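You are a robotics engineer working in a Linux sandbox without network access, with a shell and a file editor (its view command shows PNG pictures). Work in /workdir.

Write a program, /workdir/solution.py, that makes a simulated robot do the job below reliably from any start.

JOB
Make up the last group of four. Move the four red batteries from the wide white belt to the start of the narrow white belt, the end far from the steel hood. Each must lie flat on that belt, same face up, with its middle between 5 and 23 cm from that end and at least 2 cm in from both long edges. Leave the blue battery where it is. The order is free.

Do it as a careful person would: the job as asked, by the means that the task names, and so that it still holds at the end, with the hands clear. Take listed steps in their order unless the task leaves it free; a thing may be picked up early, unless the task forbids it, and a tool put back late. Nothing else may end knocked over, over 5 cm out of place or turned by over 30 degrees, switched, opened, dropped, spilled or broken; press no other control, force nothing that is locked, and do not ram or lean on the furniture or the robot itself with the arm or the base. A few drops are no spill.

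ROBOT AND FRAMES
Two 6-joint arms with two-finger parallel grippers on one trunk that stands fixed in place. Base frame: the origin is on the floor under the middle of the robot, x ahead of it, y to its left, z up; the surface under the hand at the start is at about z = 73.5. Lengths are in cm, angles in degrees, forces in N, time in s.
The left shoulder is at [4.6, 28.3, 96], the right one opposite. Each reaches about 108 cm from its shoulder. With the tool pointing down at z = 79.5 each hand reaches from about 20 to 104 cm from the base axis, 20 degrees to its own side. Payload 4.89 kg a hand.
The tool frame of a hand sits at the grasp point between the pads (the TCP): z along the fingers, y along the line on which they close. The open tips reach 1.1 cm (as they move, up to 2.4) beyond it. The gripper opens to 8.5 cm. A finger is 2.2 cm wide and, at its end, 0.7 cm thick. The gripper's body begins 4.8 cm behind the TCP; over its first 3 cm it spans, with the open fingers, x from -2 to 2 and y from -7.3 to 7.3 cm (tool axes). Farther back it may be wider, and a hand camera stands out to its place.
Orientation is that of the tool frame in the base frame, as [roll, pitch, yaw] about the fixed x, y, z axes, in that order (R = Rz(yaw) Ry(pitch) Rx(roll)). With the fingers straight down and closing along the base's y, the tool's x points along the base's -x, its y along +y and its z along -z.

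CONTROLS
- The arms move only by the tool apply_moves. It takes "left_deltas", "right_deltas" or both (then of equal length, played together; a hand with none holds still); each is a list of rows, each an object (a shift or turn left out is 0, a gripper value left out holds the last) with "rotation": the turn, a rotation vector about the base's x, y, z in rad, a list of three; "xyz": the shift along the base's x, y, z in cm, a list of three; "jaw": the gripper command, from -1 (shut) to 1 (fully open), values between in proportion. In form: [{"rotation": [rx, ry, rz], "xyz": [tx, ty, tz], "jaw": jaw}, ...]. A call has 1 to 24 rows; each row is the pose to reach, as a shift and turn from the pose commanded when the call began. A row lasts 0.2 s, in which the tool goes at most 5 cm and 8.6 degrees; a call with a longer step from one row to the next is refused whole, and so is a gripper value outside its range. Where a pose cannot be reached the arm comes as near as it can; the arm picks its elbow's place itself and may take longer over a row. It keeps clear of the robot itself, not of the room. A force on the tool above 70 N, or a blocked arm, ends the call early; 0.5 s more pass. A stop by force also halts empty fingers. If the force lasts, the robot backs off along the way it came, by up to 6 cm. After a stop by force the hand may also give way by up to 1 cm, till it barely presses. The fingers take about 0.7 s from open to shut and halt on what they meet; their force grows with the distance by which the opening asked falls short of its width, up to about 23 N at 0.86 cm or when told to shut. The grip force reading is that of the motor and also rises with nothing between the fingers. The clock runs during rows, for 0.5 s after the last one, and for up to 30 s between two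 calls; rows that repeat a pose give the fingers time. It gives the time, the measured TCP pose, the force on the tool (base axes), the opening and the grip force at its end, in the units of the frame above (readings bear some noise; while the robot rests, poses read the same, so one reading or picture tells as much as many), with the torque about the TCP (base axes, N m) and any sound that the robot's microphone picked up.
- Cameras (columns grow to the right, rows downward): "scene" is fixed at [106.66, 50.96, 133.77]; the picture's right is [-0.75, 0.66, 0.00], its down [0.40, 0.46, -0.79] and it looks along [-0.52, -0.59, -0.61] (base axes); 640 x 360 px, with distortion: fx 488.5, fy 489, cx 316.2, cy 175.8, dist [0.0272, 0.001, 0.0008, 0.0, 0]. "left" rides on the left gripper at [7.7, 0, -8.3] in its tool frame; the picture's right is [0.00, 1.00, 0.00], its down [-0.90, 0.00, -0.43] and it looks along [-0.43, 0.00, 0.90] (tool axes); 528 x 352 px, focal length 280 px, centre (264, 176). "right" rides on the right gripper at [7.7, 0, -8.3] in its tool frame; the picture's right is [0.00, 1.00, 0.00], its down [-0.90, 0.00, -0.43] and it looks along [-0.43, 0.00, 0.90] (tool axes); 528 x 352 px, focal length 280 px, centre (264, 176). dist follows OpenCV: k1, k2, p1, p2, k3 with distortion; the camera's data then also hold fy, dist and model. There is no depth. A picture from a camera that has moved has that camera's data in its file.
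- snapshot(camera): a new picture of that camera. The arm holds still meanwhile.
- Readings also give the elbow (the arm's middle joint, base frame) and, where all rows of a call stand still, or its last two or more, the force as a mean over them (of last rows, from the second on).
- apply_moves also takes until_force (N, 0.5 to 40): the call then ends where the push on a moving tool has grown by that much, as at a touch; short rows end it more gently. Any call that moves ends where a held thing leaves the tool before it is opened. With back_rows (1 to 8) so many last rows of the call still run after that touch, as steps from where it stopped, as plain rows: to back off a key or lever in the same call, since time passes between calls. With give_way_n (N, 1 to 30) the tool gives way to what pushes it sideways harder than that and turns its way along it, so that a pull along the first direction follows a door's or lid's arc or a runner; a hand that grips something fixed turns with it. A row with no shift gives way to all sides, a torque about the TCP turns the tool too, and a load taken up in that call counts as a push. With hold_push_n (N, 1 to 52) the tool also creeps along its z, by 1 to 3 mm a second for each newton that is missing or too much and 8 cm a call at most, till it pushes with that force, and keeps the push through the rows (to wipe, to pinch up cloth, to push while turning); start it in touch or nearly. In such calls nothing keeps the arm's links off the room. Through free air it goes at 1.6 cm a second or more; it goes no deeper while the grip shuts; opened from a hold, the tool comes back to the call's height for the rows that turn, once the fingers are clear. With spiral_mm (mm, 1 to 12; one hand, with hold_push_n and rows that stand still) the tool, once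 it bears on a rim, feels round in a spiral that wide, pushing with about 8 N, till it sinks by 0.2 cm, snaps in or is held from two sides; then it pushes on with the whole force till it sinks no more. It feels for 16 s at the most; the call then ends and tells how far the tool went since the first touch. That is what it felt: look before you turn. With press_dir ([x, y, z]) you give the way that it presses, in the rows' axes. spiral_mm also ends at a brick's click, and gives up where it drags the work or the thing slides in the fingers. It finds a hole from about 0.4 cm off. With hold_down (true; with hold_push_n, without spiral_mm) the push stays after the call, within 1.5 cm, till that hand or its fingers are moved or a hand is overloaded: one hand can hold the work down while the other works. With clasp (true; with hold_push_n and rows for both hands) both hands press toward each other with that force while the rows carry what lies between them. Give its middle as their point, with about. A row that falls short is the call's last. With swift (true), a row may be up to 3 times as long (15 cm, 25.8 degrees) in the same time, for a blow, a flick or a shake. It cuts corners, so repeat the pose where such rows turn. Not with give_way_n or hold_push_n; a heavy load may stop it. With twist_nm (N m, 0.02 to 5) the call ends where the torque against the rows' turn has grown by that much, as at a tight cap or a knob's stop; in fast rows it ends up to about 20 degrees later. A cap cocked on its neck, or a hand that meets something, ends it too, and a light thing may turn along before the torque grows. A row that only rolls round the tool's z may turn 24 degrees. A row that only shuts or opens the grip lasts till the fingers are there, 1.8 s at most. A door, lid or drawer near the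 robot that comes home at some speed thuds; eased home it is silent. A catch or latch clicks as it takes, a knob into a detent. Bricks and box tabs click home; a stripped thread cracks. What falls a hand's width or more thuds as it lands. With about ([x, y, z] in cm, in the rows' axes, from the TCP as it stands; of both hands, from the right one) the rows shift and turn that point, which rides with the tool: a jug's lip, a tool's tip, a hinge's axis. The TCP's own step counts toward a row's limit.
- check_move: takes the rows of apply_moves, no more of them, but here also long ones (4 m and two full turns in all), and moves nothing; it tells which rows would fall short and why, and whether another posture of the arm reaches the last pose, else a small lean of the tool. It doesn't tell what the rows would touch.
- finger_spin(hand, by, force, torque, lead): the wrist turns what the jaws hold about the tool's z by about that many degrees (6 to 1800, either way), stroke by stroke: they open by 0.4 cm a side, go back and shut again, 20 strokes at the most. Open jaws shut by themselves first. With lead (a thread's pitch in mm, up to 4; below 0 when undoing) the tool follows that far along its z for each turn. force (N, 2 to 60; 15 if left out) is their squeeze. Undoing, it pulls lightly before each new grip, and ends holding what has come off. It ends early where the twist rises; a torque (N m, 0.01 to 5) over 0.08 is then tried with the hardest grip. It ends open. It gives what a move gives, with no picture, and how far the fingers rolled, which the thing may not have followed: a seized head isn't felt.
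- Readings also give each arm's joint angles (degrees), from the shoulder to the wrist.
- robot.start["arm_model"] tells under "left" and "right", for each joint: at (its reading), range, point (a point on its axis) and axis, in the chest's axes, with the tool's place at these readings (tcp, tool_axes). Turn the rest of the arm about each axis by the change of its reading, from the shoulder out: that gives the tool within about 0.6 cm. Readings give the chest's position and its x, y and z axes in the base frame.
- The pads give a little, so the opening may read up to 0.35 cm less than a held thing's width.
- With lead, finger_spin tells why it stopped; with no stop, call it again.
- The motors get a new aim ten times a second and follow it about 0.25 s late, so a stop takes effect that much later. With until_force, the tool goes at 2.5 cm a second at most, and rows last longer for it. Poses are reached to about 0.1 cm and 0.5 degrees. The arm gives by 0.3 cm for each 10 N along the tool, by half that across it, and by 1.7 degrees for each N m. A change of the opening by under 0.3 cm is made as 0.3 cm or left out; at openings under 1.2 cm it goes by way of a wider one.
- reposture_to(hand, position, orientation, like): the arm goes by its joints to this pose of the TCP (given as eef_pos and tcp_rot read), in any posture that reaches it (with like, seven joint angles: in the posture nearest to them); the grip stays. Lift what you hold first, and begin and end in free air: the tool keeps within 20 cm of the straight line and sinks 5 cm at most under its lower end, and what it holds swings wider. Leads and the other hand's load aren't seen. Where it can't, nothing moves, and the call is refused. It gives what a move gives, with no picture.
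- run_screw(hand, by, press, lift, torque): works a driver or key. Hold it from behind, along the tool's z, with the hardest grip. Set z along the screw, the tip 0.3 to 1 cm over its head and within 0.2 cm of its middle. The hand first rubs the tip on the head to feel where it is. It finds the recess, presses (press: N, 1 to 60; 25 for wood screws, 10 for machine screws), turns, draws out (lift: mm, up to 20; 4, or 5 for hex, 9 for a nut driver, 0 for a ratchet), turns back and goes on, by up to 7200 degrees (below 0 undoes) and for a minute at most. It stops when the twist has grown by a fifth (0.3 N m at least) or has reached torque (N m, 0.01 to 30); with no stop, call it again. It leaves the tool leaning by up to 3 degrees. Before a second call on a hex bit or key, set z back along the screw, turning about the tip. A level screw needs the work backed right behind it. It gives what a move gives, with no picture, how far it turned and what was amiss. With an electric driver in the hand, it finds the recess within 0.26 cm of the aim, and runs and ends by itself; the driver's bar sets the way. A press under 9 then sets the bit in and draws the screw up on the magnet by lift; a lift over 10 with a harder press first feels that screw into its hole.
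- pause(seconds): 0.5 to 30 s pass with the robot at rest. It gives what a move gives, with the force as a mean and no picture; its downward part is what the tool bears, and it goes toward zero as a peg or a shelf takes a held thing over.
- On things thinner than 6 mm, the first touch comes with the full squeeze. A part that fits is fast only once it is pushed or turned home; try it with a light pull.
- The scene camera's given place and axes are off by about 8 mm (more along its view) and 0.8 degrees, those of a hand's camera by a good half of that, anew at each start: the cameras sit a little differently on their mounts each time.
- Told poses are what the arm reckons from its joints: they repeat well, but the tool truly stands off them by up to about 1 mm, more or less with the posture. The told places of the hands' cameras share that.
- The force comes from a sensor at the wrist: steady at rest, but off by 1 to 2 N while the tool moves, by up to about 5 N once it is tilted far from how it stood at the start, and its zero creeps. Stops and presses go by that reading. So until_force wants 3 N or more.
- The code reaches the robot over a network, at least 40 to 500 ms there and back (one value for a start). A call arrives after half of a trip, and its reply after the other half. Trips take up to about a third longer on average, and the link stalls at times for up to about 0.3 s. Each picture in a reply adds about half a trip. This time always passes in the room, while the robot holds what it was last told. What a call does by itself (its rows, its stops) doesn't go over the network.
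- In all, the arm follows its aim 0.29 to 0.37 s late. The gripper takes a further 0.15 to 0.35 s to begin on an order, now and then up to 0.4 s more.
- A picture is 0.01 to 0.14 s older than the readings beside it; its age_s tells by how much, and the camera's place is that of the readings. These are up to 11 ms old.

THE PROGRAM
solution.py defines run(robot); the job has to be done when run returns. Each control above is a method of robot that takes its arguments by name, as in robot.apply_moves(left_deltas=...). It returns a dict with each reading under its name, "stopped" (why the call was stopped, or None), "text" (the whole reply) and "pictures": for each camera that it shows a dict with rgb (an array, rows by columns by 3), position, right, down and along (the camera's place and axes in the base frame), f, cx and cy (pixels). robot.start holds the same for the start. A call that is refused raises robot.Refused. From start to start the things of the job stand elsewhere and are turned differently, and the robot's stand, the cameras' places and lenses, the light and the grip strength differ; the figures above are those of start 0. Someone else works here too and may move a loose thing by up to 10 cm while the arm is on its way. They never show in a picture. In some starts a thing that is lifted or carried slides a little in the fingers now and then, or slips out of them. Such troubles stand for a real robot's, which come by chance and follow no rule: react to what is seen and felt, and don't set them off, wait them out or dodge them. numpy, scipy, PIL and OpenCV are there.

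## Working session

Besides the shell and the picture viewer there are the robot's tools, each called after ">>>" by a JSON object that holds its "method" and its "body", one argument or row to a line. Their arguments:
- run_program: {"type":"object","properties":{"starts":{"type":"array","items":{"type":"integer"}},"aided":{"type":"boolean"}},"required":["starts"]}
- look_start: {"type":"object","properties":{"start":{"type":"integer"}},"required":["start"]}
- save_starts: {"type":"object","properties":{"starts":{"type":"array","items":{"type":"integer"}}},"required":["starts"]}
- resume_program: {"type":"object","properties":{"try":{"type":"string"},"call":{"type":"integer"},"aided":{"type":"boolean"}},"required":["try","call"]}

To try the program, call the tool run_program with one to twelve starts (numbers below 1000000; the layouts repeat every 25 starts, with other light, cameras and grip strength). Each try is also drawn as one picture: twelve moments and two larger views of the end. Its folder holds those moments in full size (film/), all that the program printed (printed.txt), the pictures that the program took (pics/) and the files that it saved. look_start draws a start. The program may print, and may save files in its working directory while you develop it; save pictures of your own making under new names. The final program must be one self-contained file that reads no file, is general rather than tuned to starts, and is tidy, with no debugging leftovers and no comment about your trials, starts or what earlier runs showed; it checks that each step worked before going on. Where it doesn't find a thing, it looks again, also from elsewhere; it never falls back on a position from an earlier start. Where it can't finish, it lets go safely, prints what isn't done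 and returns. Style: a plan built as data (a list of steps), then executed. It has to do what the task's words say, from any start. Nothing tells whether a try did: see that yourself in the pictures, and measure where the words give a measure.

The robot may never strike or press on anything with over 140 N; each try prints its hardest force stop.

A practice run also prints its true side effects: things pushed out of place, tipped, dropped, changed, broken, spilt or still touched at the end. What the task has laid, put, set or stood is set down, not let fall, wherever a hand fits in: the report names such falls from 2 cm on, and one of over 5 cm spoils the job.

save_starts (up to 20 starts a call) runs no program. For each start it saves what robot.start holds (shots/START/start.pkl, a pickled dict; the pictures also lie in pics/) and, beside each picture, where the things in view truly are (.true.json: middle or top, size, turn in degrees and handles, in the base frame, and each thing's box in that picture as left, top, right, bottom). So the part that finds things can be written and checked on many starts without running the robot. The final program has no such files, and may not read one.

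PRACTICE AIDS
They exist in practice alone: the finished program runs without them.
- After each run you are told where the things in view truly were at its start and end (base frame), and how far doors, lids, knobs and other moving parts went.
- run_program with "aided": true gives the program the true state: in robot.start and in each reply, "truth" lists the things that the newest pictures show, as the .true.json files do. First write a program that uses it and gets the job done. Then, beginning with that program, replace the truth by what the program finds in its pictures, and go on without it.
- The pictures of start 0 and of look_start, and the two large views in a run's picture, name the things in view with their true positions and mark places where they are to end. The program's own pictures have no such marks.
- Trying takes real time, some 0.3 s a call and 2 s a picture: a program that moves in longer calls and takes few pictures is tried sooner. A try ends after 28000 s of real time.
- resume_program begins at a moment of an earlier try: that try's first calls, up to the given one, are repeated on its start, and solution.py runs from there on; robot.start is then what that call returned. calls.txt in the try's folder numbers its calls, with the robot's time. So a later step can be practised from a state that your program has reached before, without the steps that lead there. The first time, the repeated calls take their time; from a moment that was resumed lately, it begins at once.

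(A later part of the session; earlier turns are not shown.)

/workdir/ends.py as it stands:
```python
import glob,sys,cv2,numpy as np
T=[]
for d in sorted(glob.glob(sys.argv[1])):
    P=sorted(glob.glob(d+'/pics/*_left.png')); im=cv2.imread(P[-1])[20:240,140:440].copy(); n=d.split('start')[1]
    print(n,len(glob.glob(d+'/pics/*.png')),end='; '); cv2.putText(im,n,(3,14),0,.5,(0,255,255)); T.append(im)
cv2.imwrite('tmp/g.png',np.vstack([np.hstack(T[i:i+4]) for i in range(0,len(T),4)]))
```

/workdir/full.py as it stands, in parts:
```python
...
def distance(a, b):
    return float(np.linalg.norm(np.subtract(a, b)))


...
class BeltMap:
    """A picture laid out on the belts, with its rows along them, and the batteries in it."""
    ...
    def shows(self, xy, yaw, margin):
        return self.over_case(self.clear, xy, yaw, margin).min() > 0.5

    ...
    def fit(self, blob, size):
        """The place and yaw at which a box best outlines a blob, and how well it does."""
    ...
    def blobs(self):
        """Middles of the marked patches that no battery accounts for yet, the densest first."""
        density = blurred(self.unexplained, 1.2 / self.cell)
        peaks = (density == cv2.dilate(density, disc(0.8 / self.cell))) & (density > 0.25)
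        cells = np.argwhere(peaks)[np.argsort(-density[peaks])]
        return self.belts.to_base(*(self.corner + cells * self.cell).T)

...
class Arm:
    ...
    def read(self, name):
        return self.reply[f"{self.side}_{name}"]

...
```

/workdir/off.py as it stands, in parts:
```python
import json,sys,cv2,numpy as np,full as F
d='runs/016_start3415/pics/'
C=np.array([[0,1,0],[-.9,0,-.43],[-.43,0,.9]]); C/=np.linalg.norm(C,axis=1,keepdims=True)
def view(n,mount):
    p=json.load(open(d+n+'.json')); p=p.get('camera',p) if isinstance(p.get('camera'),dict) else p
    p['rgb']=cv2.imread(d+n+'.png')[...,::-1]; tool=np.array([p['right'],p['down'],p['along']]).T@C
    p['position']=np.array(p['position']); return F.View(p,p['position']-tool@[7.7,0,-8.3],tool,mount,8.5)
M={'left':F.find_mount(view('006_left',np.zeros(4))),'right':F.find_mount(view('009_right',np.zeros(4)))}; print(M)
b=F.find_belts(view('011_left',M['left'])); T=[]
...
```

```bash
cd /workdir && python3 - <<'E'
import glob,os
s=open('off.py').read()
s=s[:s.index("true=")].replace('016_start3415','020_start64703').replace('; print(M)','')
exec(s)
N=[os.path.basename(p)[:-4] for p in sorted(glob.glob(d+'*.png'))][7:]
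for n in N[:7]:
    m=F.BeltMap(view(n,M[n[4:]]),b)
    print(n,[(f.xy.round().tolist(),round(float(f.score),2),bool(m.shows(f.xy,f.yaw,.3))) for f in (m.fit(x,F.CASE) for x in m.blobs()) if min(F.distance(f.xy,t) for t in ((105.5,-19.5),(103.7,20.9)))<3])
print(len(N))
E
```

```text
013_left [([105.0, -19.0], 0.7, False), ([103.0, 21.0], 0.86, True)]
016_right [([106.0, -19.0], 0.8, False)]
018_left [([103.0, 21.0], 0.86, True)]
021_right [([106.0, -19.0], 0.76, False)]
023_left [([105.0, -17.0], 0.43, False), ([103.0, 21.0], 0.86, True)]
027_left [([105.0, -19.0], 0.76, True), ([103.0, 21.0], 0.53, False)]
031_right [([106.0, -19.0], 0.85, True)]
15
```

>>> {"method": "run_program", "body": {
  "starts": [653612,764713,875814,986915,17016,28117,39218,140319,251420,362521,473622,584723]
}}

```text
start 653612: the program ran to its end; ended at 281 s after 158 calls; force stops 0; side effects: none; picture: runs/021_start653612/film.png
truly, at the start (base frame, cm): block battery middle [79.3, -25.9, 74.4], turned -171.0 degrees; outfeed belt start top [65.9, 15.0, 73.5], turned -90.0 degrees; block battery middle [90.5, -4.9, 74.4], turned -98.0 degrees; block battery middle [93.1, -50.1, 74.4], turned -55.0 degrees; block battery middle [86.6, -47.4, 74.4], turned -13.0 degrees
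truly, at the end (base frame, cm): block battery middle [62.2, 18.9, 74.4], turned -90.0 degrees; outfeed belt start top [65.9, 15.0, 73.5], turned -90.0 degrees; block battery middle [69.1, 18.9, 74.4], turned -90.0 degrees; block battery middle [62.2, 10.9, 74.4], turned -90.0 degrees; block battery middle [69.1, 10.9, 74.4], turned -90.0 degrees
truly, parts that move: infeed mode selector turns from -35 (shut) to 35 (open) degrees: -35 at the start, -35 to -35 on the way, -35 at the end; infeed start button slides from 0 (shut) to 3 (open) mm: -0 at the start, -0 to -0 on the way, -0 at the end
Setback in carry: stopped in row 14 (right hand): the held thing left the tool; the commanded pose is now the measured one
Setback in carry: stopped in row 11 (right hand): the held thing left the tool; the commanded pose is now the measured one
Setback in carry: stopped in row 5 (right hand): the held thing left the tool; the commanded pose is now the measured one
Setback in carry: stopped in row 9 (right hand): the held thing left the tool; the commanded pose is now the measured one
Setback in carry: stopped in row 16 (left hand): the held thing left the tool; the commanded pose is now the measured one
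Setback in carry: stopped in row 3 (left hand): the held thing left the tool; the commanded pose is now the measured one
Setback in set_down: the battery slipped out of the fingers
Done: the four red batteries lie at the start of the narrow belt.

start 764713: the program ran to its end; ended at 140 s after 67 calls; force stops 0; side effects: none; picture: runs/021_start764713/film.png
truly, at the start (base frame, cm): block battery middle [85.5, -2.2, 74.4], turned -1.0 degrees; outfeed belt start top [65.9, 15.0, 73.5], turned -90.0 degrees; block battery middle [94.2, 11.8, 74.4], turned 138.0 degrees; block battery middle [101.6, 15.7, 74.4], turned -39.0 degrees; block battery middle [86.2, -18.4, 74.4], turned -172.0 degrees
truly, at the end (base frame, cm): block battery middle [69.4, 10.9, 74.4], turned 90.0 degrees; outfeed belt start top [65.9, 15.0, 73.5], turned -90.0 degrees; block battery middle [62.8, 19.0, 74.4], turned 90.0 degrees; block battery middle [69.4, 18.9, 74.4], turned -91.0 degrees; block battery middle [62.4, 11.0, 74.4], turned -90.0 degrees
truly, parts that move: infeed mode selector turns from -35 (shut) to 35 (open) degrees: -35 at the start, -35 to -35 on the way, -35 at the end
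Done: the four red batteries lie at the start of the narrow belt.

start 875814: the program ran to its end; ended at 212 s after 93 calls; force stops 0; side effects: none; picture: runs/021_start875814/film.png
truly, at the start (base frame, cm): block battery middle [82.2, 5.6, 74.4], turned 34.0 degrees; outfeed belt start top [70.9, 15.0, 73.5], turned -90.0 degrees; block battery middle [92.1, -1.1, 74.4], turned -139.0 degrees; block battery middle [93.5, -26.8, 74.4], turned -59.0 degrees; block battery middle [82.9, -19.6, 74.4], turned -131.0 degrees; lithium battery middle [91.9, -19.0, 74.4], turned -90.0 degrees
truly, at the end (base frame, cm): block battery middle [74.5, 18.9, 74.4], turned 90.0 degrees; outfeed belt start top [70.9, 15.0, 73.5], turned -90.0 degrees; block battery middle [67.6, 18.9, 74.4], turned -90.0 degrees; block battery middle [67.5, 10.9, 74.4], turned -90.0 degrees; block battery middle [74.3, 10.9, 74.4], turned -90.0 degrees
truly, parts that move: infeed emergency stop slides from 0 (shut) to 6 (open) mm: 0 at the start, 0 to 0 on the way, 0 at the end; infeed start button slides from 0 (shut) to 3 (open) mm: -0 at the start, -0 to -0 on the way, -0 at the end; infeed mode selector turns from -35 (shut) to 35 (open) degrees: -35 at the start, -35 to -35 on the way, -35 at the end
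Setback in carry: the battery slipped out of the fingers
Setback in carry: stopped in row 21 (right hand): the held thing left the tool; the commanded pose is now the measured one
Done: the four red batteries lie at the start of the narrow belt.

start 986915: the program ran to its end; ended at 161 s after 82 calls; force stops 0; side effects: none; picture: runs/021_start986915/film.png
truly, at the start (base frame, cm): block battery middle [98.5, 10.5, 74.4], turned 116.0 degrees; outfeed belt start top [65.9, 20.0, 73.5], turned -90.0 degrees; block battery middle [102.7, -16.6, 74.4], turned -127.0 degrees; block battery middle [89.4, -26.8, 74.4], turned 14.0 degrees; block battery middle [98.6, -44.6, 74.4], turned 8.0 degrees; lithium battery middle [96.1, -26.4, 74.4], turned -90.0 degrees
truly, at the end (base frame, cm): block battery middle [69.7, 23.8, 74.4], turned 90.0 degrees; outfeed belt start top [65.9, 20.0, 73.5], turned -90.0 degrees; block battery middle [62.5, 23.9, 74.4], turned -90.0 degrees; block battery middle [69.6, 15.9, 74.4], turned 90.0 degrees; block battery middle [62.9, 15.8, 74.4], turned 90.0 degrees
Done: the four red batteries lie at the start of the narrow belt.

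start 17016: the program ran to its end; ended at 128 s after 66 calls; force stops 0; side effects: none; picture: runs/021_start17016/film.png
truly, at the start (base frame, cm): block battery middle [97.4, 21.9, 74.4], turned -11.0 degrees; outfeed belt start top [60.9, 25.0, 73.5], turned -90.0 degrees; block battery middle [72.5, 10.3, 74.4], turned 45.0 degrees; block battery middle [86.4, -9.4, 74.4], turned 52.0 degrees; block battery middle [87.4, 8.4, 74.4], turned -93.0 degrees; lithium battery middle [91.1, 3.7, 74.4], turned -90.0 degrees
truly, at the end (base frame, cm): block battery middle [64.4, 28.7, 74.4], turned -90.0 degrees; outfeed belt start top [60.9, 25.0, 73.5], turned -90.0 degrees; block battery middle [57.9, 28.9, 74.4], turned 90.0 degrees; block battery middle [58.0, 20.8, 74.4], turned 89.0 degrees; block battery middle [64.4, 20.8, 74.4], turned -90.0 degrees
Done: the four red batteries lie at the start of the narrow belt.

start 28117: the program ran to its end; ended at 171 s after 93 calls; force stops 0; side effects: none; picture: runs/021_start28117/film.png
truly, at the start (base frame, cm): block battery middle [86.9, 25.2, 74.4], turned -61.0 degrees; outfeed belt start top [65.9, 25.0, 73.5], turned -90.0 degrees; block battery middle [88.1, 6.1, 74.4], turned 163.0 degrees; block battery middle [97.4, 26.0, 74.4], turned 143.0 degrees; block battery middle [82.8, -18.8, 74.4], turned -149.0 degrees
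truly, at the end (base frame, cm): block battery middle [62.4, 28.9, 74.4], turned -90.0 degrees; outfeed belt start top [65.9, 25.0, 73.5], turned -90.0 degrees; block battery middle [69.5, 20.9, 74.4], turned 90.0 degrees; block battery middle [69.6, 28.8, 74.4], turned 90.0 degrees; block battery middle [62.3, 20.9, 74.4], turned -90.0 degrees
truly, parts that move: infeed mode selector turns from -35 (shut) to 35 (open) degrees: -35 at the start, -35 to -35 on the way, -35 at the end
Setback in carry: stopped in row 7 (left hand): the held thing left the tool; the commanded pose is now the measured one
Setback in set_down: the battery slipped out of the fingers
Done: the four red batteries lie at the start of the narrow belt.

start 39218: the program ran to its end; ended at 128 s after 67 calls; force stops 0; side effects: none; picture: runs/021_start39218/film.png
truly, at the start (base frame, cm): block battery middle [81.2, 10.5, 74.4], turned 93.0 degrees; outfeed belt start top [60.9, 20.0, 73.5], turned -90.0 degrees; block battery middle [82.1, 18.6, 74.4], turned 106.0 degrees; block battery middle [95.9, -24.3, 74.4], turned 57.0 degrees; block battery middle [75.4, -22.5, 74.4], turned 130.0 degrees; lithium battery middle [91.1, -10.5, 74.4], turned -90.0 degrees
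truly, at the end (base frame, cm): block battery middle [57.9, 23.8, 74.4], turned 90.0 degrees; outfeed belt start top [60.9, 20.0, 73.5], turned -90.0 degrees; block battery middle [64.7, 23.8, 74.4], turned 90.0 degrees; block battery middle [58.1, 15.8, 74.4], turned 90.0 degrees; block battery middle [64.8, 15.7, 74.4], turned 90.0 degrees
Done: the four red batteries lie at the start of the narrow belt.

start 140319: the program ran to its end; ended at 131 s after 68 calls; force stops 0; side effects: none; picture: runs/021_start140319/film.png
truly, at the start (base frame, cm): block battery middle [79.8, 18.5, 74.4], turned -152.0 degrees; outfeed belt start top [65.9, 20.0, 73.5], turned -90.0 degrees; block battery middle [90.5, 5.9, 74.4], turned -33.0 degrees; block battery middle [87.3, -23.8, 74.4], turned -55.0 degrees; block battery middle [91.5, -33.6, 74.4], turned 164.0 degrees
truly, at the end (base frame, cm): block battery middle [68.9, 23.8, 74.4], turned -90.0 degrees; outfeed belt start top [65.9, 20.0, 73.5], turned -90.0 degrees; block battery middle [62.2, 23.9, 74.4], turned -90.0 degrees; block battery middle [68.8, 15.8, 74.4], turned -90.0 degrees; block battery middle [62.4, 15.9, 74.4], turned 90.0 degrees
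Done: the four red batteries lie at the start of the narrow belt.

start 251420: the program ran to its end; ended at 130 s after 66 calls; force stops 0; side effects: none; picture: runs/021_start251420/film.png
truly, at the start (base frame, cm): block battery middle [83.6, 2.2, 74.4], turned 123.0 degrees; outfeed belt start top [60.9, 20.0, 73.5], turned -90.0 degrees; block battery middle [90.1, 21.5, 74.4], turned -171.0 degrees; block battery middle [82.2, -9.9, 74.4], turned 15.0 degrees; block battery middle [75.5, -0.2, 74.4], turned -46.0 degrees
truly, at the end (base frame, cm): block battery middle [57.7, 23.9, 74.4], turned 90.0 degrees; outfeed belt start top [60.9, 20.0, 73.5], turned -90.0 degrees; block battery middle [64.0, 23.9, 74.4], turned -91.0 degrees; block battery middle [57.6, 15.9, 74.4], turned 89.0 degrees; block battery middle [64.2, 15.9, 74.4], turned -90.0 degrees
Done: the four red batteries lie at the start of the narrow belt.

start 362521: the program ran to its end; ended at 162 s after 92 calls; force stops 0; side effects: none; picture: runs/021_start362521/film.png
truly, at the start (base frame, cm): block battery middle [74.0, -10.8, 74.4], turned 5.0 degrees; outfeed belt start top [60.9, 15.0, 73.5], turned -90.0 degrees; block battery middle [96.0, 9.6, 74.4], turned 49.0 degrees; block battery middle [92.5, -32.5, 74.4], turned -87.0 degrees; block battery middle [88.5, -11.3, 74.4], turned 56.0 degrees; lithium battery middle [87.3, -19.0, 74.4], turned -90.0 degrees
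truly, at the end (base frame, cm): block battery middle [57.8, 19.1, 74.4], turned 90.0 degrees; outfeed belt start top [60.9, 15.0, 73.5], turned -90.0 degrees; block battery middle [64.7, 19.2, 74.4], turned 90.0 degrees; block battery middle [57.4, 11.1, 74.4], turned -90.0 degrees; block battery middle [64.7, 11.1, 74.4], turned 90.0 degrees
truly, parts that move: infeed mode selector turns from -35 (shut) to 35 (open) degrees: -35 at the start, -35 to -35 on the way, -35 at the end; infeed start button slides from 0 (shut) to 3 (open) mm: -0 at the start, -0 to -0 on the way, -0 at the end
Setback in carry: stopped in row 12 (right hand): the held thing left the tool; the commanded pose is now the measured one
Setback in carry: stopped in row 5 (left hand): the held thing left the tool; the commanded pose is now the measured one
Done: the four red batteries lie at the start of the narrow belt.

start 473622: the program ran to its end; ended at 266 s after 135 calls; force stops 0; side effects: none; picture: runs/021_start473622/film.png
truly, at the start (base frame, cm): block battery middle [91.4, 5.9, 74.4], turned -165.0 degrees; outfeed belt start top [65.9, 15.0, 73.5], turned -90.0 degrees; block battery middle [81.5, -2.4, 74.4], turned 141.0 degrees; block battery middle [95.0, -45.3, 74.4], turned 109.0 degrees; block battery middle [78.3, -24.9, 74.4], turned -103.0 degrees; lithium battery middle [96.1, -37.1, 74.4], turned -90.0 degrees
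truly, at the end (base frame, cm): block battery middle [69.3, 19.0, 74.4], turned -90.0 degrees; outfeed belt start top [65.9, 15.0, 73.5], turned -90.0 degrees; block battery middle [62.6, 18.9, 74.4], turned 90.0 degrees; block battery middle [69.5, 11.0, 74.4], turned 90.0 degrees; block battery middle [62.5, 11.0, 74.4], turned -90.0 degrees
truly, parts that move: infeed emergency stop slides from 0 (shut) to 6 (open) mm: 0 at the start, 0 to 0 on the way, 0 at the end; infeed mode selector turns from -35 (shut) to 35 (open) degrees: -35 at the start, -35 to -35 on the way, -35 at the end
Setback in carry: stopped in row 6 (right hand): the held thing left the tool; the commanded pose is now the measured one
Setback in carry: stopped in row 11 (right hand): the held thing left the tool; the commanded pose is now the measured one
Setback in aim: the battery is no longer where it was seen
Setback in carry: stopped in row 16 (right hand): the held thing left the tool; the commanded pose is now the measured one
Done: the four red batteries lie at the start of the narrow belt.

start 584723: the program ran to its end; ended at 149 s after 70 calls; force stops 0; side effects: none; picture: runs/021_start584723/film.png
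truly, at the start (base frame, cm): block battery middle [86.6, -4.5, 74.4], turned -88.0 degrees; outfeed belt start top [70.9, 25.0, 73.5], turned -90.0 degrees; block battery middle [87.8, 20.5, 74.4], turned -7.0 degrees; block battery middle [96.6, 14.8, 74.4], turned 132.0 degrees; block battery middle [95.3, -32.9, 74.4], turned -61.0 degrees
truly, at the end (base frame, cm): block battery middle [74.3, 21.2, 74.4], turned -90.0 degrees; outfeed belt start top [70.9, 25.0, 73.5], turned -90.0 degrees; block battery middle [74.3, 29.2, 74.4], turned -90.0 degrees; block battery middle [67.6, 29.2, 74.4], turned 91.0 degrees; block battery middle [67.4, 21.3, 74.4], turned -90.0 degrees
truly, parts that move: infeed mode selector turns from -35 (shut) to 35 (open) degrees: -35 at the start, -35 to -35 on the way, -35 at the end
Done: the four red batteries lie at the start of the narrow belt.
```

```bash
cd /workdir && cmp full.py solution.py && md5sum solution.py && python3 ends.py 'runs/02[01]*' && ls runs | tail -30 && cat runs/021_start473622/printed.txt
```

```text
c6d98ee5a5e9b7c0bd6089830fe9a9fa  solution.py
108107 21; 219208 17; 31400 17; 320309 24; 42501 17; 431410 17; 53602 17; 542511 22; 64703 22; 75804 17; 86905 18; 97006 17; 140319 17; 17016 17; 251420 17; 28117 21; 362521 21; 39218 17; 473622 36; 584723 18; 653612 32; 764713 17; 875814 21; 986915 22; 017_start209
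017_start214
018_start201
018_start216
019_start201
019_start216
020_start108107
020_start219208
020_start31400
020_start320309
020_start42501
020_start431410
020_start53602
020_start542511
020_start64703
020_start75804
020_start86905
020_start97006
021_start140319
021_start17016
021_start251420
021_start28117
021_start362521
021_start39218
021_start473622
021_start584723
021_start653612
021_start764713
021_start875814
021_start986915
Setback in carry: stopped in row 6 (right hand): the held thing left the tool; the commanded pose is now the measured one
Setback in carry: stopped in row 11 (right hand): the held thing left the tool; the commanded pose is now the measured one
Setback in aim: the battery is no longer where it was seen
Setback in carry: stopped in row 16 (right hand): the held thing left the tool; the commanded pose is now the measured one
Done: the four red batteries lie at the start of the narrow belt.
```

```bash
cd /workdir && sed -n 1,450p solution.py
```

```text
"""Move the four red batteries from the wide belt to the start of the narrow belt.

Lengths are in cm, angles in degrees. A hand pose is (x, y, z, yaw, lean): the hand
points down, is leant about the line on which its fingers close, and is then turned
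about the vertical. A battery stays level for as long as the lean does not change.
"""

import itertools
from collections import namedtuple

import cv2
import numpy as np
from scipy.ndimage import map_coordinates
from scipy.spatial.transform import Rotation

# The job
BELT_Z = 73.5
GROUP = 4
LENGTH, WIDTH, HEIGHT = 4.8, 2.6, 1.7
CASE = (4.6, WIDTH, HEIGHT)  # a battery without its terminals
CASE_ON_SIDE = (4.6, HEIGHT, WIDTH)
ZONE = (5.0, 23.0)          # from the start of the narrow belt
EDGE_MARGIN = 2.0
ZONE_SPARE = 1.8            # asked for on top of these limits
LOADING_LENGTH = 110.0      # farther along the narrow belt lie the finished groups
SLOT_PITCH = (6.8, 8.0)     # across and along the belt
SLOT_SIZE = (6.2, 6.0)      # room for a battery with the fingers on it

# The gripper
OPEN = 8.5
TIP = 2.4                   # gripping fingertips beyond the TCP
TIP_AT_GAP = ((3.0, 2.4), (5.5, 2.05), (7.0, 1.7), (OPEN, 1.1))
FINGER_BOXES = ((1.2, 0.9, -0.1), (1.1, 1.8, 1.0), (2.0, 6.0, 3.8))     # half width, depth, behind the tip
FINGER_WIDTH = 2.2
FINGER_DEPTH = 1.0
TIP_CLEARANCE = 0.3
SKEWS = (0, -10, 10, -20, 20)
LEANS = (0, -5, 5, -10, 10, -15, 15, -20, 20, -25, 25, 30, 35, 40, 45, 50)

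# Motion
LOOK_BACK = 7.0             # from the grip, back along the fingers
CARRY_LIFT = 2.8            # clears a battery that lies on the belt
FREE_STEP, CARRY_STEP, NEAR_STEP, TURN_STEP = 4.0, 2.5, 1.2, 7.5
MAX_ROWS = 24
TOUCH_FORCE = 4.5
HANDS_APART = 45.0
MAX_SETBACKS, MAX_DEAD_ENDS = 20, 3

LEAST_SCORE = 0.52          # of an outline that counts as a battery

# Where the hands look from: across the belts, along them, and above them
ZONE_VIEWS = ((-12, 14, 28), (-15, 20, 24), (-10, 8, 20))
SURVEY_VIEWS = (("left", (6, 28, 38)), ("right", (6, 74, 38)), ("left", (-12, 26, 36)),
                ("right", (-12, 72, 36)), ("left", (10, 15, 26)), ("left", (8, 42, 26)),
                ("right", (8, 88, 26)), ("right", (8, 60, 26)), ("right", (4, 112, 36)))
SURVEY_SHIFTS = ((0, 0, 0), (0, -10, -3), (0, -5, 3))   # so that a repeated search looks from elsewhere

Battery = namedtuple("Battery", "xy yaw red flat")
Fit = namedtuple("Fit", "xy yaw score")
Grip = namedtuple("Grip", "arm battery slot span opening pick place")


class Setback(Exception):
    """A step did not have the effect that it should have."""


# ---------------------------------------------------------------- geometry

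def wrap(angle, period=360.0):
    return (angle + period / 2) % period - period / 2


def direction(yaw):
    return np.stack([np.cos(np.radians(yaw)), np.sin(np.radians(yaw))], -1)


def bearing(vector):
    return np.degrees(np.arctan2(vector[1], vector[0]))


def distance(a, b):
    return float(np.linalg.norm(np.subtract(a, b)))


def at_height(xy, z):
    return np.concatenate([xy, np.broadcast_to(z, xy.shape[:-1])[..., None]], -1)


def lattice(centre, spans, counts):
    """All points of a regular grid round centre, one a row."""
    axes = [np.linspace(c - s, c + s, n) for c, s, n in zip(centre, spans, counts)]
    return np.stack(np.meshgrid(*axes), -1).reshape(-1, len(axes))


def rectangle(xy, yaw, length, width):
    signs = np.array([[1, 1], [1, -1], [-1, -1], [-1, 1]]) / 2
    return xy + signs @ [direction(yaw) * length, direction(yaw + 90) * width]


def footprint(battery):
    return rectangle(battery.xy, battery.yaw, LENGTH, WIDTH)


def separation(a, b):
    """Gap between two rectangles; negative where they overlap."""
    edges = np.array([a[1] - a[0], a[2] - a[1], b[1] - b[0], b[2] - b[1]])
    edges /= np.linalg.norm(edges, axis=1, keepdims=True)
    a, b = a @ edges.T, b @ edges.T
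    return max((a.min(0) - b.max(0)).max(), (b.min(0) - a.max(0)).max())


def overlap(a, b):
    """Whether two sightings cannot be different batteries."""
    return separation(footprint(a), footprint(b)) < -0.6


def tool_axes(pose):
    return Rotation.from_euler("yz", [180 + pose[4], pose[3]], degrees=True).as_matrix()


def grip_pose(xy, yaw, lean):
    """Fingers aimed at the middle of a battery's top, their tips just off the belt."""
    fingers = tool_axes([0, 0, 0, yaw, lean])[:, 2]
    corner = FINGER_WIDTH / 2 * abs(np.sin(np.radians(lean)))
    beyond_top = (HEIGHT - TIP_CLEARANCE - corner) / -fingers[2]
    return np.r_[np.r_[xy, BELT_Z + HEIGHT] + fingers * (beyond_top - TIP), yaw, lean]


def backed(pose, by):
    return np.r_[pose[:3] - by * tool_axes(pose)[:, 2], pose[3:]]


def raised(pose, by):
    return pose + np.array([0, 0, by, 0, 0])


class Belts:
    """Belt coordinates: across, from the strip between the belts into the wide one,
    and along, from their start towards the hood."""

    def __init__(self, origin, yaw, narrow):
        self.origin, self.yaw, self.narrow = origin, yaw, narrow
        self.axes = np.array([direction(yaw), direction(yaw - 90)])

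    def to_base(self, across, along):
        return self.origin + np.stack(np.broadcast_arrays(across, along), -1) @ self.axes

    def from_base(self, xy):
        return (xy - self.origin) @ self.axes.T

    def viewpoint(self, across, along, height, lean=0.0):
        return np.r_[self.to_base(across, along), BELT_Z + height, self.yaw, lean]

    def in_zone(self, xy):
        across, along = self.from_base(xy)
        inset = min(across - self.narrow[0], self.narrow[1] - across)
        return min(inset - EDGE_MARGIN, along - ZONE[0], ZONE[1] - along) > ZONE_SPARE

    def in_play(self, xy):
        """Whether a place is on the belts and away from the finished groups."""
        across, along = self.from_base(xy)
        return self.narrow[0] < across < 40 and along > 0 and (across > 0 or along < LOADING_LENGTH)

    def end_cover(self):
        return rectangle(self.to_base(0, -5.4), self.yaw, 100, 10)

    def slots(self):
        """Two columns of two places, each listed from the robot's side."""
        return [[tuple(self.to_base(np.mean(self.narrow) + row * SLOT_PITCH[0],
                                    np.mean(ZONE) + column * SLOT_PITCH[1]))
                 for row in (-0.5, 0.5)] for column in (-0.5, 0.5)]

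    def slots_taken_by(self, battery):
        return {slot for column in self.slots() for slot in column
                if separation(rectangle(slot, self.yaw, *SLOT_SIZE), footprint(battery)) < 0}


# ---------------------------------------------------------------- vision

class View:
    """A hand camera's picture; mount corrects the camera's place (tool axes) and roll (rad)."""

    def __init__(self, picture, tcp, tool, mount, gap):
        self.rgb = np.asarray(picture["rgb"], np.float32)
        self.focal = np.array([picture["f"], picture.get("fy", picture["f"])])
        self.centre = np.array([picture["cx"], picture["cy"]]) - 0.5
        if picture.get("dist") is not None:
            lens = np.vstack([np.c_[np.diag(self.focal), self.centre], [0, 0, 1]])
            self.rgb = cv2.undistort(self.rgb, lens, np.asarray(picture["dist"], float))
        self.grey = self.rgb.mean(2)
        self.tcp, self.tool = tcp, tool
        self.position = picture["position"] + tool @ mount[:3]
        roll = Rotation.from_rotvec(np.multiply(picture["along"], mount[3]))
        self.axes = roll.apply([picture["right"], picture["down"], picture["along"]])
        self.clear = self.clear_of_fingers(gap)

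    def project(self, points):
        local = (points - self.position) @ self.axes.T
        return self.centre + self.focal * local[..., :2] / np.maximum(local[..., 2:], 0.1)

    def sample(self, image, points):
        return map_coordinates(image, np.moveaxis(self.project(points), -1, 0)[::-1], order=1)

    def clear_of_fingers(self, gap):
        mask = np.ones(self.grey.shape, np.float32)
        tip = np.interp(gap, *zip(*TIP_AT_GAP))
        for side, (half, depth, behind) in itertools.product((-1, 1), FINGER_BOXES):
            corners = np.array([(x, side * (gap / 2 + y), z) for x in (-half, half)
                                for y in (-0.1, depth) for z in (tip - behind, -4.0)])
            outline = cv2.convexHull(self.project(self.tcp + corners @ self.tool.T).astype(np.int32))
            cv2.fillConvexPoly(mask, outline, 0)
        return mask

    def ground(self, cell):
        """A square grid of points on the belts' plane that covers the picture."""
        height = self.position[2] - BELT_Z
        middle = self.position[:2] + self.axes[2, :2] * height
        count = int(1.4 * height / cell)
        points = lattice(middle, [count * cell] * 2, [2 * count + 1] * 2)
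        return at_height(points.reshape(2 * count + 1, -1, 2), BELT_Z)


def blurred(image, sigma):
    return cv2.GaussianBlur(image, (0, 0), sigma)


def ramp(values, low, high):
    return np.clip((values - low) / (high - low), 0, 1)


def disc(diameter):
    return cv2.getStructuringElement(cv2.MORPH_ELLIPSE, (int(diameter) | 1,) * 2)


def find_mount(view):
    """The camera's shift and roll that put the open fingers where they are seen, or None."""
    inner, outer, half, tip = OPEN / 2, OPEN / 2 + 0.75, 1.0, TIP_AT_GAP[-1][1]
    edges = [((half, inner + 0.1, tip), (half, outer - 0.1, tip), (0.7, 0, 0.7)),
             ((half - 0.3, inner, tip), (0.3 - half, inner, tip), (0, -1, 0)),
             ((-half, inner, tip - 0.3), (-half, inner, tip - 3), (0, -1, 0)),
             ((half, outer, tip - 0.2), (half, outer, tip - 1.1), (0, 1, 0))]
    mirrors = ([1, 1, 1], [1, -1, 1])
    points = view.tcp + np.vstack([np.linspace(a, b, 8) * m for m in mirrors for a, b, _ in edges]) @ view.tool.T
    outward = np.vstack([np.tile(n, (8, 1)) * m for m in mirrors for _, _, n in edges]) @ view.tool.T
    swing = np.cross(view.axes[2], points - view.position)
    mount = np.zeros(4)
    for shift, shifts, roll, rolls, reach in ((1.8, 19, 0, 1, 0.2), (0.4, 9, 0.024, 5, 0.1),
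                                              (0.12, 7, 0.008, 5, 0.05), (0.04, 5, 0.003, 3, 0.05)):
        trials = lattice(mount, [shift] * 3 + [roll], [shifts] * 3 + [rolls])
        seen = points - (trials[:, :3] @ view.tool.T)[:, None] - trials[:, None, 3:] * swing
        image = blurred(view.grey, 12 * reach)
        contrast = view.sample(image, seen + reach * outward) - view.sample(image, seen - reach * outward)
        best = contrast.mean(1).argmax()
        mount = trials[best]
    fainter_finger = np.percentile(contrast[best].reshape(2, -1), 40, axis=1).min()
    return mount if fainter_finger > 0.2 * np.median(view.grey) else None


def first_drop(profile, steps, share):
    """Where a brightness profile first falls under a share of what it was just before."""
    for index in range(20, len(profile)):
        if profile[index] < share * np.median(profile[index - 20:index]):
            return steps[index] if profile[index:index + 3].min() > 0 else None
    return None


def find_belts(view):
    """The dark strip between the belts, the narrow belt's edges and its start, or None."""
    cell = 0.2
    image = np.where(view.clear > 0, view.grey + 1, np.nan).astype(np.float32)
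    ground = view.ground(cell)
    top = blurred(view.sample(view.grey * view.clear, ground), 1)
    flanks = np.minimum(np.roll(top, 7, 1), np.roll(top, -7, 1))
    far_flanks = np.minimum(np.roll(top, 30, 1), np.roll(top, -30, 1))
    white = 0.6 * np.percentile(view.grey, 85)
    strip = ground[(top < 0.55 * flanks) & (flanks > white) & (far_flanks > white)][:, :2]
    if len(strip) < 200:
        return None
    votes = [(np.bincount(np.abs(strip @ direction(yaw)).astype(int)), yaw) for yaw in range(-30, 31)]
    counts, yaw = max(votes, key=lambda vote: vote[0].max())
    origin = (counts.argmax() + 0.5) * direction(yaw)
    for _ in range(3):
        line = strip[np.abs((strip - origin) @ direction(yaw)) < 1.2]
        origin = line.mean(0)
        yaw = wrap(bearing(np.linalg.eigh(np.cov(line.T))[1][:, 0]), 180)
    rough = Belts(origin, yaw, None)

    def band(across, along):
        return view.sample(image, at_height(rough.to_base(across, along), BELT_Z))

    under_camera = rough.from_base(view.position[:2])[1]
    steps = under_camera + 8 - np.arange(0, 60, 0.1)
    start = first_drop(np.median(band(np.linspace(-14, -2, 25)[:, None], steps), 0), steps, 0.6)
    if start is None:
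        return None
    along = start + np.linspace(3, 30, 55)[:, None]
    outwards, inwards = -6 - np.arange(0, 22, 0.1), -6 + np.arange(0, 8, 0.1)
    narrow = [first_drop(np.median(band(steps, along), 0), steps, share)
              for steps, share in ((outwards, 0.85), (inwards, 0.6))]
    if None in narrow or not 15 < narrow[1] - narrow[0] < 24:
        return None
    return Belts(rough.to_base(0, start), yaw, narrow)


def bar_code_score(view, xy, facing):
    """How much a pale band stands out on one face of a battery that is on its narrow side."""
    lengthwise = np.linspace(-1.6, 1.6, 33)[:, None] * direction(facing + 90)
    foot = xy + HEIGHT / 2 * direction(facing) + lengthwise
    profile = np.median([view.sample(view.grey, at_height(foot, BELT_Z + z))
                         for z in np.linspace(0.5, WIDTH - 0.5, 15)], 0)
    bands = np.convolve(profile + 8, np.ones(9), "valid")
    return bands.max() / bands.min()


class BeltMap:
    """A picture laid out on the belts, with its rows along them, and the batteries in it."""

    def __init__(self, view, belts):
        self.belts = belts
        self.nadir, self.height = view.position[:2], view.position[2] - BELT_Z
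        self.cell = cell = max(0.08, self.height / view.focal[0])
        reach = max(28.0, 1.5 * self.height)
        self.corner = belts.from_base(self.nadir) - reach
        steps = np.arange(0, 2 * reach, cell)
        across, along = self.corner[0] + steps[:, None], self.corner[1] + steps
        ground = belts.to_base(across, along)
        pixels = view.project(at_height(ground, BELT_Z)).astype(np.float32)
        rgb, clear = (cv2.remap(image, pixels, None, cv2.INTER_LINEAR) for image in (view.rgb, view.clear))
        clear *= np.linalg.norm(ground - self.nadir, axis=2) < reach
        light = np.log(blurred(rgb * clear[..., None], 0.7) + 8)
        self.clear = cv2.erode(clear, disc(5))
        on_belts = self.clear * (along > 0.3) * (across > belts.narrow[0] - 0.7)
        hue = light[..., 2] - light[..., 0]
        self.blueness = hue - np.median(hue[on_belts > 0.5])

        # Whatever stays the same for a good way along the belts is belt, strip or rail.
        stretch = np.ones((1, int(10 / cell) | 1), np.uint8)
        bare = cv2.morphologyEx(cv2.blur(light, (5, 1)), cv2.MORPH_CLOSE, stretch)
        colour = (light - bare) * on_belts[..., None]
        # Under glare a battery is as bright as a shadow, but unlike one it has sharp detail.
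        shade = colour.mean(2)
        detail = np.abs(shade - blurred(shade, 2))
        marks = np.maximum(ramp(np.abs(colour).max(2), 0.3, 0.8), ramp(detail, 0.025, 0.085))
        self.marks = cv2.morphologyEx(marks, cv2.MORPH_CLOSE, disc(1 / cell))
        self.unexplained = self.marks.copy()

    def cells(self, xy, z):
        """Row and column at which points at z above the belts show in the map."""
        scale = self.height / (self.height - np.asarray(z, float))[..., None]
        return (self.belts.from_base(self.nadir + (xy - self.nadir) * scale) - self.corner) / self.cell

    def sample(self, image, xy, z):
        return map_coordinates(image, np.moveaxis(self.cells(xy, z), -1, 0), order=1)

    def over_case(self, image, xy, yaw, margin):
        spots = lattice((0, 0), (CASE[0] / 2 + margin, CASE[1] / 2 + margin), (15, 9))
        return self.sample(image, xy + spots @ [direction(yaw), direction(yaw + 90)], [[0], [HEIGHT]])

    def shows(self, xy, yaw, margin):
        return self.over_case(self.clear, xy, yaw, margin).min() > 0.5

    def is_gone(self, battery):
        """Whether the place of a battery is in plain view and bare."""
        return (self.shows(battery.xy, battery.yaw, 1.2)
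                and self.over_case(self.marks, battery.xy, battery.yaw, -0.2).mean() < 0.25)

    def outline(self, poses, size, reach):
        """For each pose (x, y, yaw), how much the marks rise inwards over each side of a box."""
        marks = blurred((self.marks + self.unexplained) / 2, 0.5 * reach / self.cell)
        sides = []
        for quarter in range(4):
            outward, sideways = (direction(poses[:, 2:] + 90 * turn) for turn in (quarter, quarter + 1))
            middle = poses[:, None, :2] + outward * (size[quarter % 2] / 2 + self.cell)
            edge = middle + sideways * np.linspace(-0.42, 0.42, 8)[:, None] * size[1 - quarter % 2]
            z = np.where(((self.nadir - middle) * outward).sum(2) > 0, 0, size[2])
            inside, outside = (self.sample(marks, edge + way * reach * outward, z) for way in (-1, 1))
            sides.append((inside - outside).mean(1))
        return np.stack(sides, 1)

    def fit(self, blob, size):
        """The place and yaw at which a box best outlines a blob, and how well it does."""
        pose = np.r_[blob + (self.nadir - blob) * size[2] / 2 / self.height, 0]
        for spans, counts, reach in (((2.25, 2.25, 84), (13, 13, 15), 0.6),
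                                     ((0.45, 0.45, 12), (7, 7, 7), 0.4),
                                     ((0.12, 0.12, 4), (5, 5, 9), 0.3)):
            trials = lattice(pose, spans, counts)
            sides = self.outline(trials, size, max(reach, 2.5 * self.cell))
            best = (sides @ [size[1], size[0], size[1], size[0]]).argmax()
            pose = trials[best]
        return Fit(pose[:2], wrap(pose[2], 180), sides[best].mean())

    def blobs(self):
        """Middles of the marked patches that no battery accounts for yet, the densest first."""
        density = blurred(self.unexplained, 1.2 / self.cell)
        peaks = (density == cv2.dilate(density, disc(0.8 / self.cell))) & (density > 0.25)
        cells = np.argwhere(peaks)[np.argsort(-density[peaks])]
        return self.belts.to_base(*(self.corner + cells * self.cell).T)

    def battery_at(self, blob):
        """The battery that makes a blob, or None."""
        lying, on_side = self.fit(blob, CASE), self.fit(blob, CASE_ON_SIDE)
        flat = on_side.score < max(lying.score, LEAST_SCORE) + 0.18
        xy, yaw, score = lying if flat else on_side
        if score < LEAST_SCORE or not self.shows(xy, yaw, 0.3) or not self.belts.in_play(xy):
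            return None
        return Battery(xy, yaw, np.median(self.over_case(self.blueness, xy, yaw, -0.2)) < 0.08, flat)

    def batteries(self):
        """Each battery that is found is rubbed out, which uncovers any that lie against it."""
        found, tried, blobs = [], [], list(self.blobs())
        while blobs:
            tried.append(blobs.pop(0))
            battery = self.battery_at(tried[-1])
            if battery and not any(overlap(battery, other) for other in found):
                found.append(battery)
                corners = self.cells(footprint(battery), [[0], [HEIGHT]]).reshape(-1, 2)[:, ::-1]
                cv2.fillConvexPoly(self.unexplained, cv2.convexHull(corners.round().astype(np.int32)), 0)
                blobs = [blob for blob in self.blobs() if all(distance(blob, old) > 0.4 for old in tried)]
        return found


# ---------------------------------------------------------------- arms

class Arm:
    """One arm with its gripper and camera."""

    def __init__(self, robot, side):
        self.robot, self.side, self.reply = robot, side, robot.start
        self.mount = np.zeros(4)
        self.yaw = 0.0
        model = robot.start["arm_model"][side]
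        chest, chest_axes = robot.start["chest position"], np.array(robot.start["chest axes"])
        points = np.array(model["point"] + [model["tcp"]]) @ chest_axes + chest
        base, shoulder, _, elbow, wrist, _, _, tcp = points
        hinge = np.array(model["axis"][1]) @ chest_axes
        fingers = np.array(model["tool_axes"][2]) @ chest_axes
        self.base = base
        self.side_offset = (tcp - base) @ hinge
        self.hand_length = (tcp - wrist) @ fingers
        self.wrist_length = (tcp - wrist) @ np.cross(fingers, hinge)
        self.stretch = sum(np.linalg.norm(np.cross(link, hinge))
                           for link in (elbow - shoulder, wrist - elbow))
        self.roll_limit = model["range"][6][1] - 5
        self.rest = np.array([base[0] + 40, base[1] * 1.5, BELT_Z + 28, 0, 0])

    def read(self, name):
        return self.reply[f"{self.side}_{name}"]

    def frame(self):
        turn = Rotation.from_euler("xyz", self.read("tcp_rot"), degrees=True)
```

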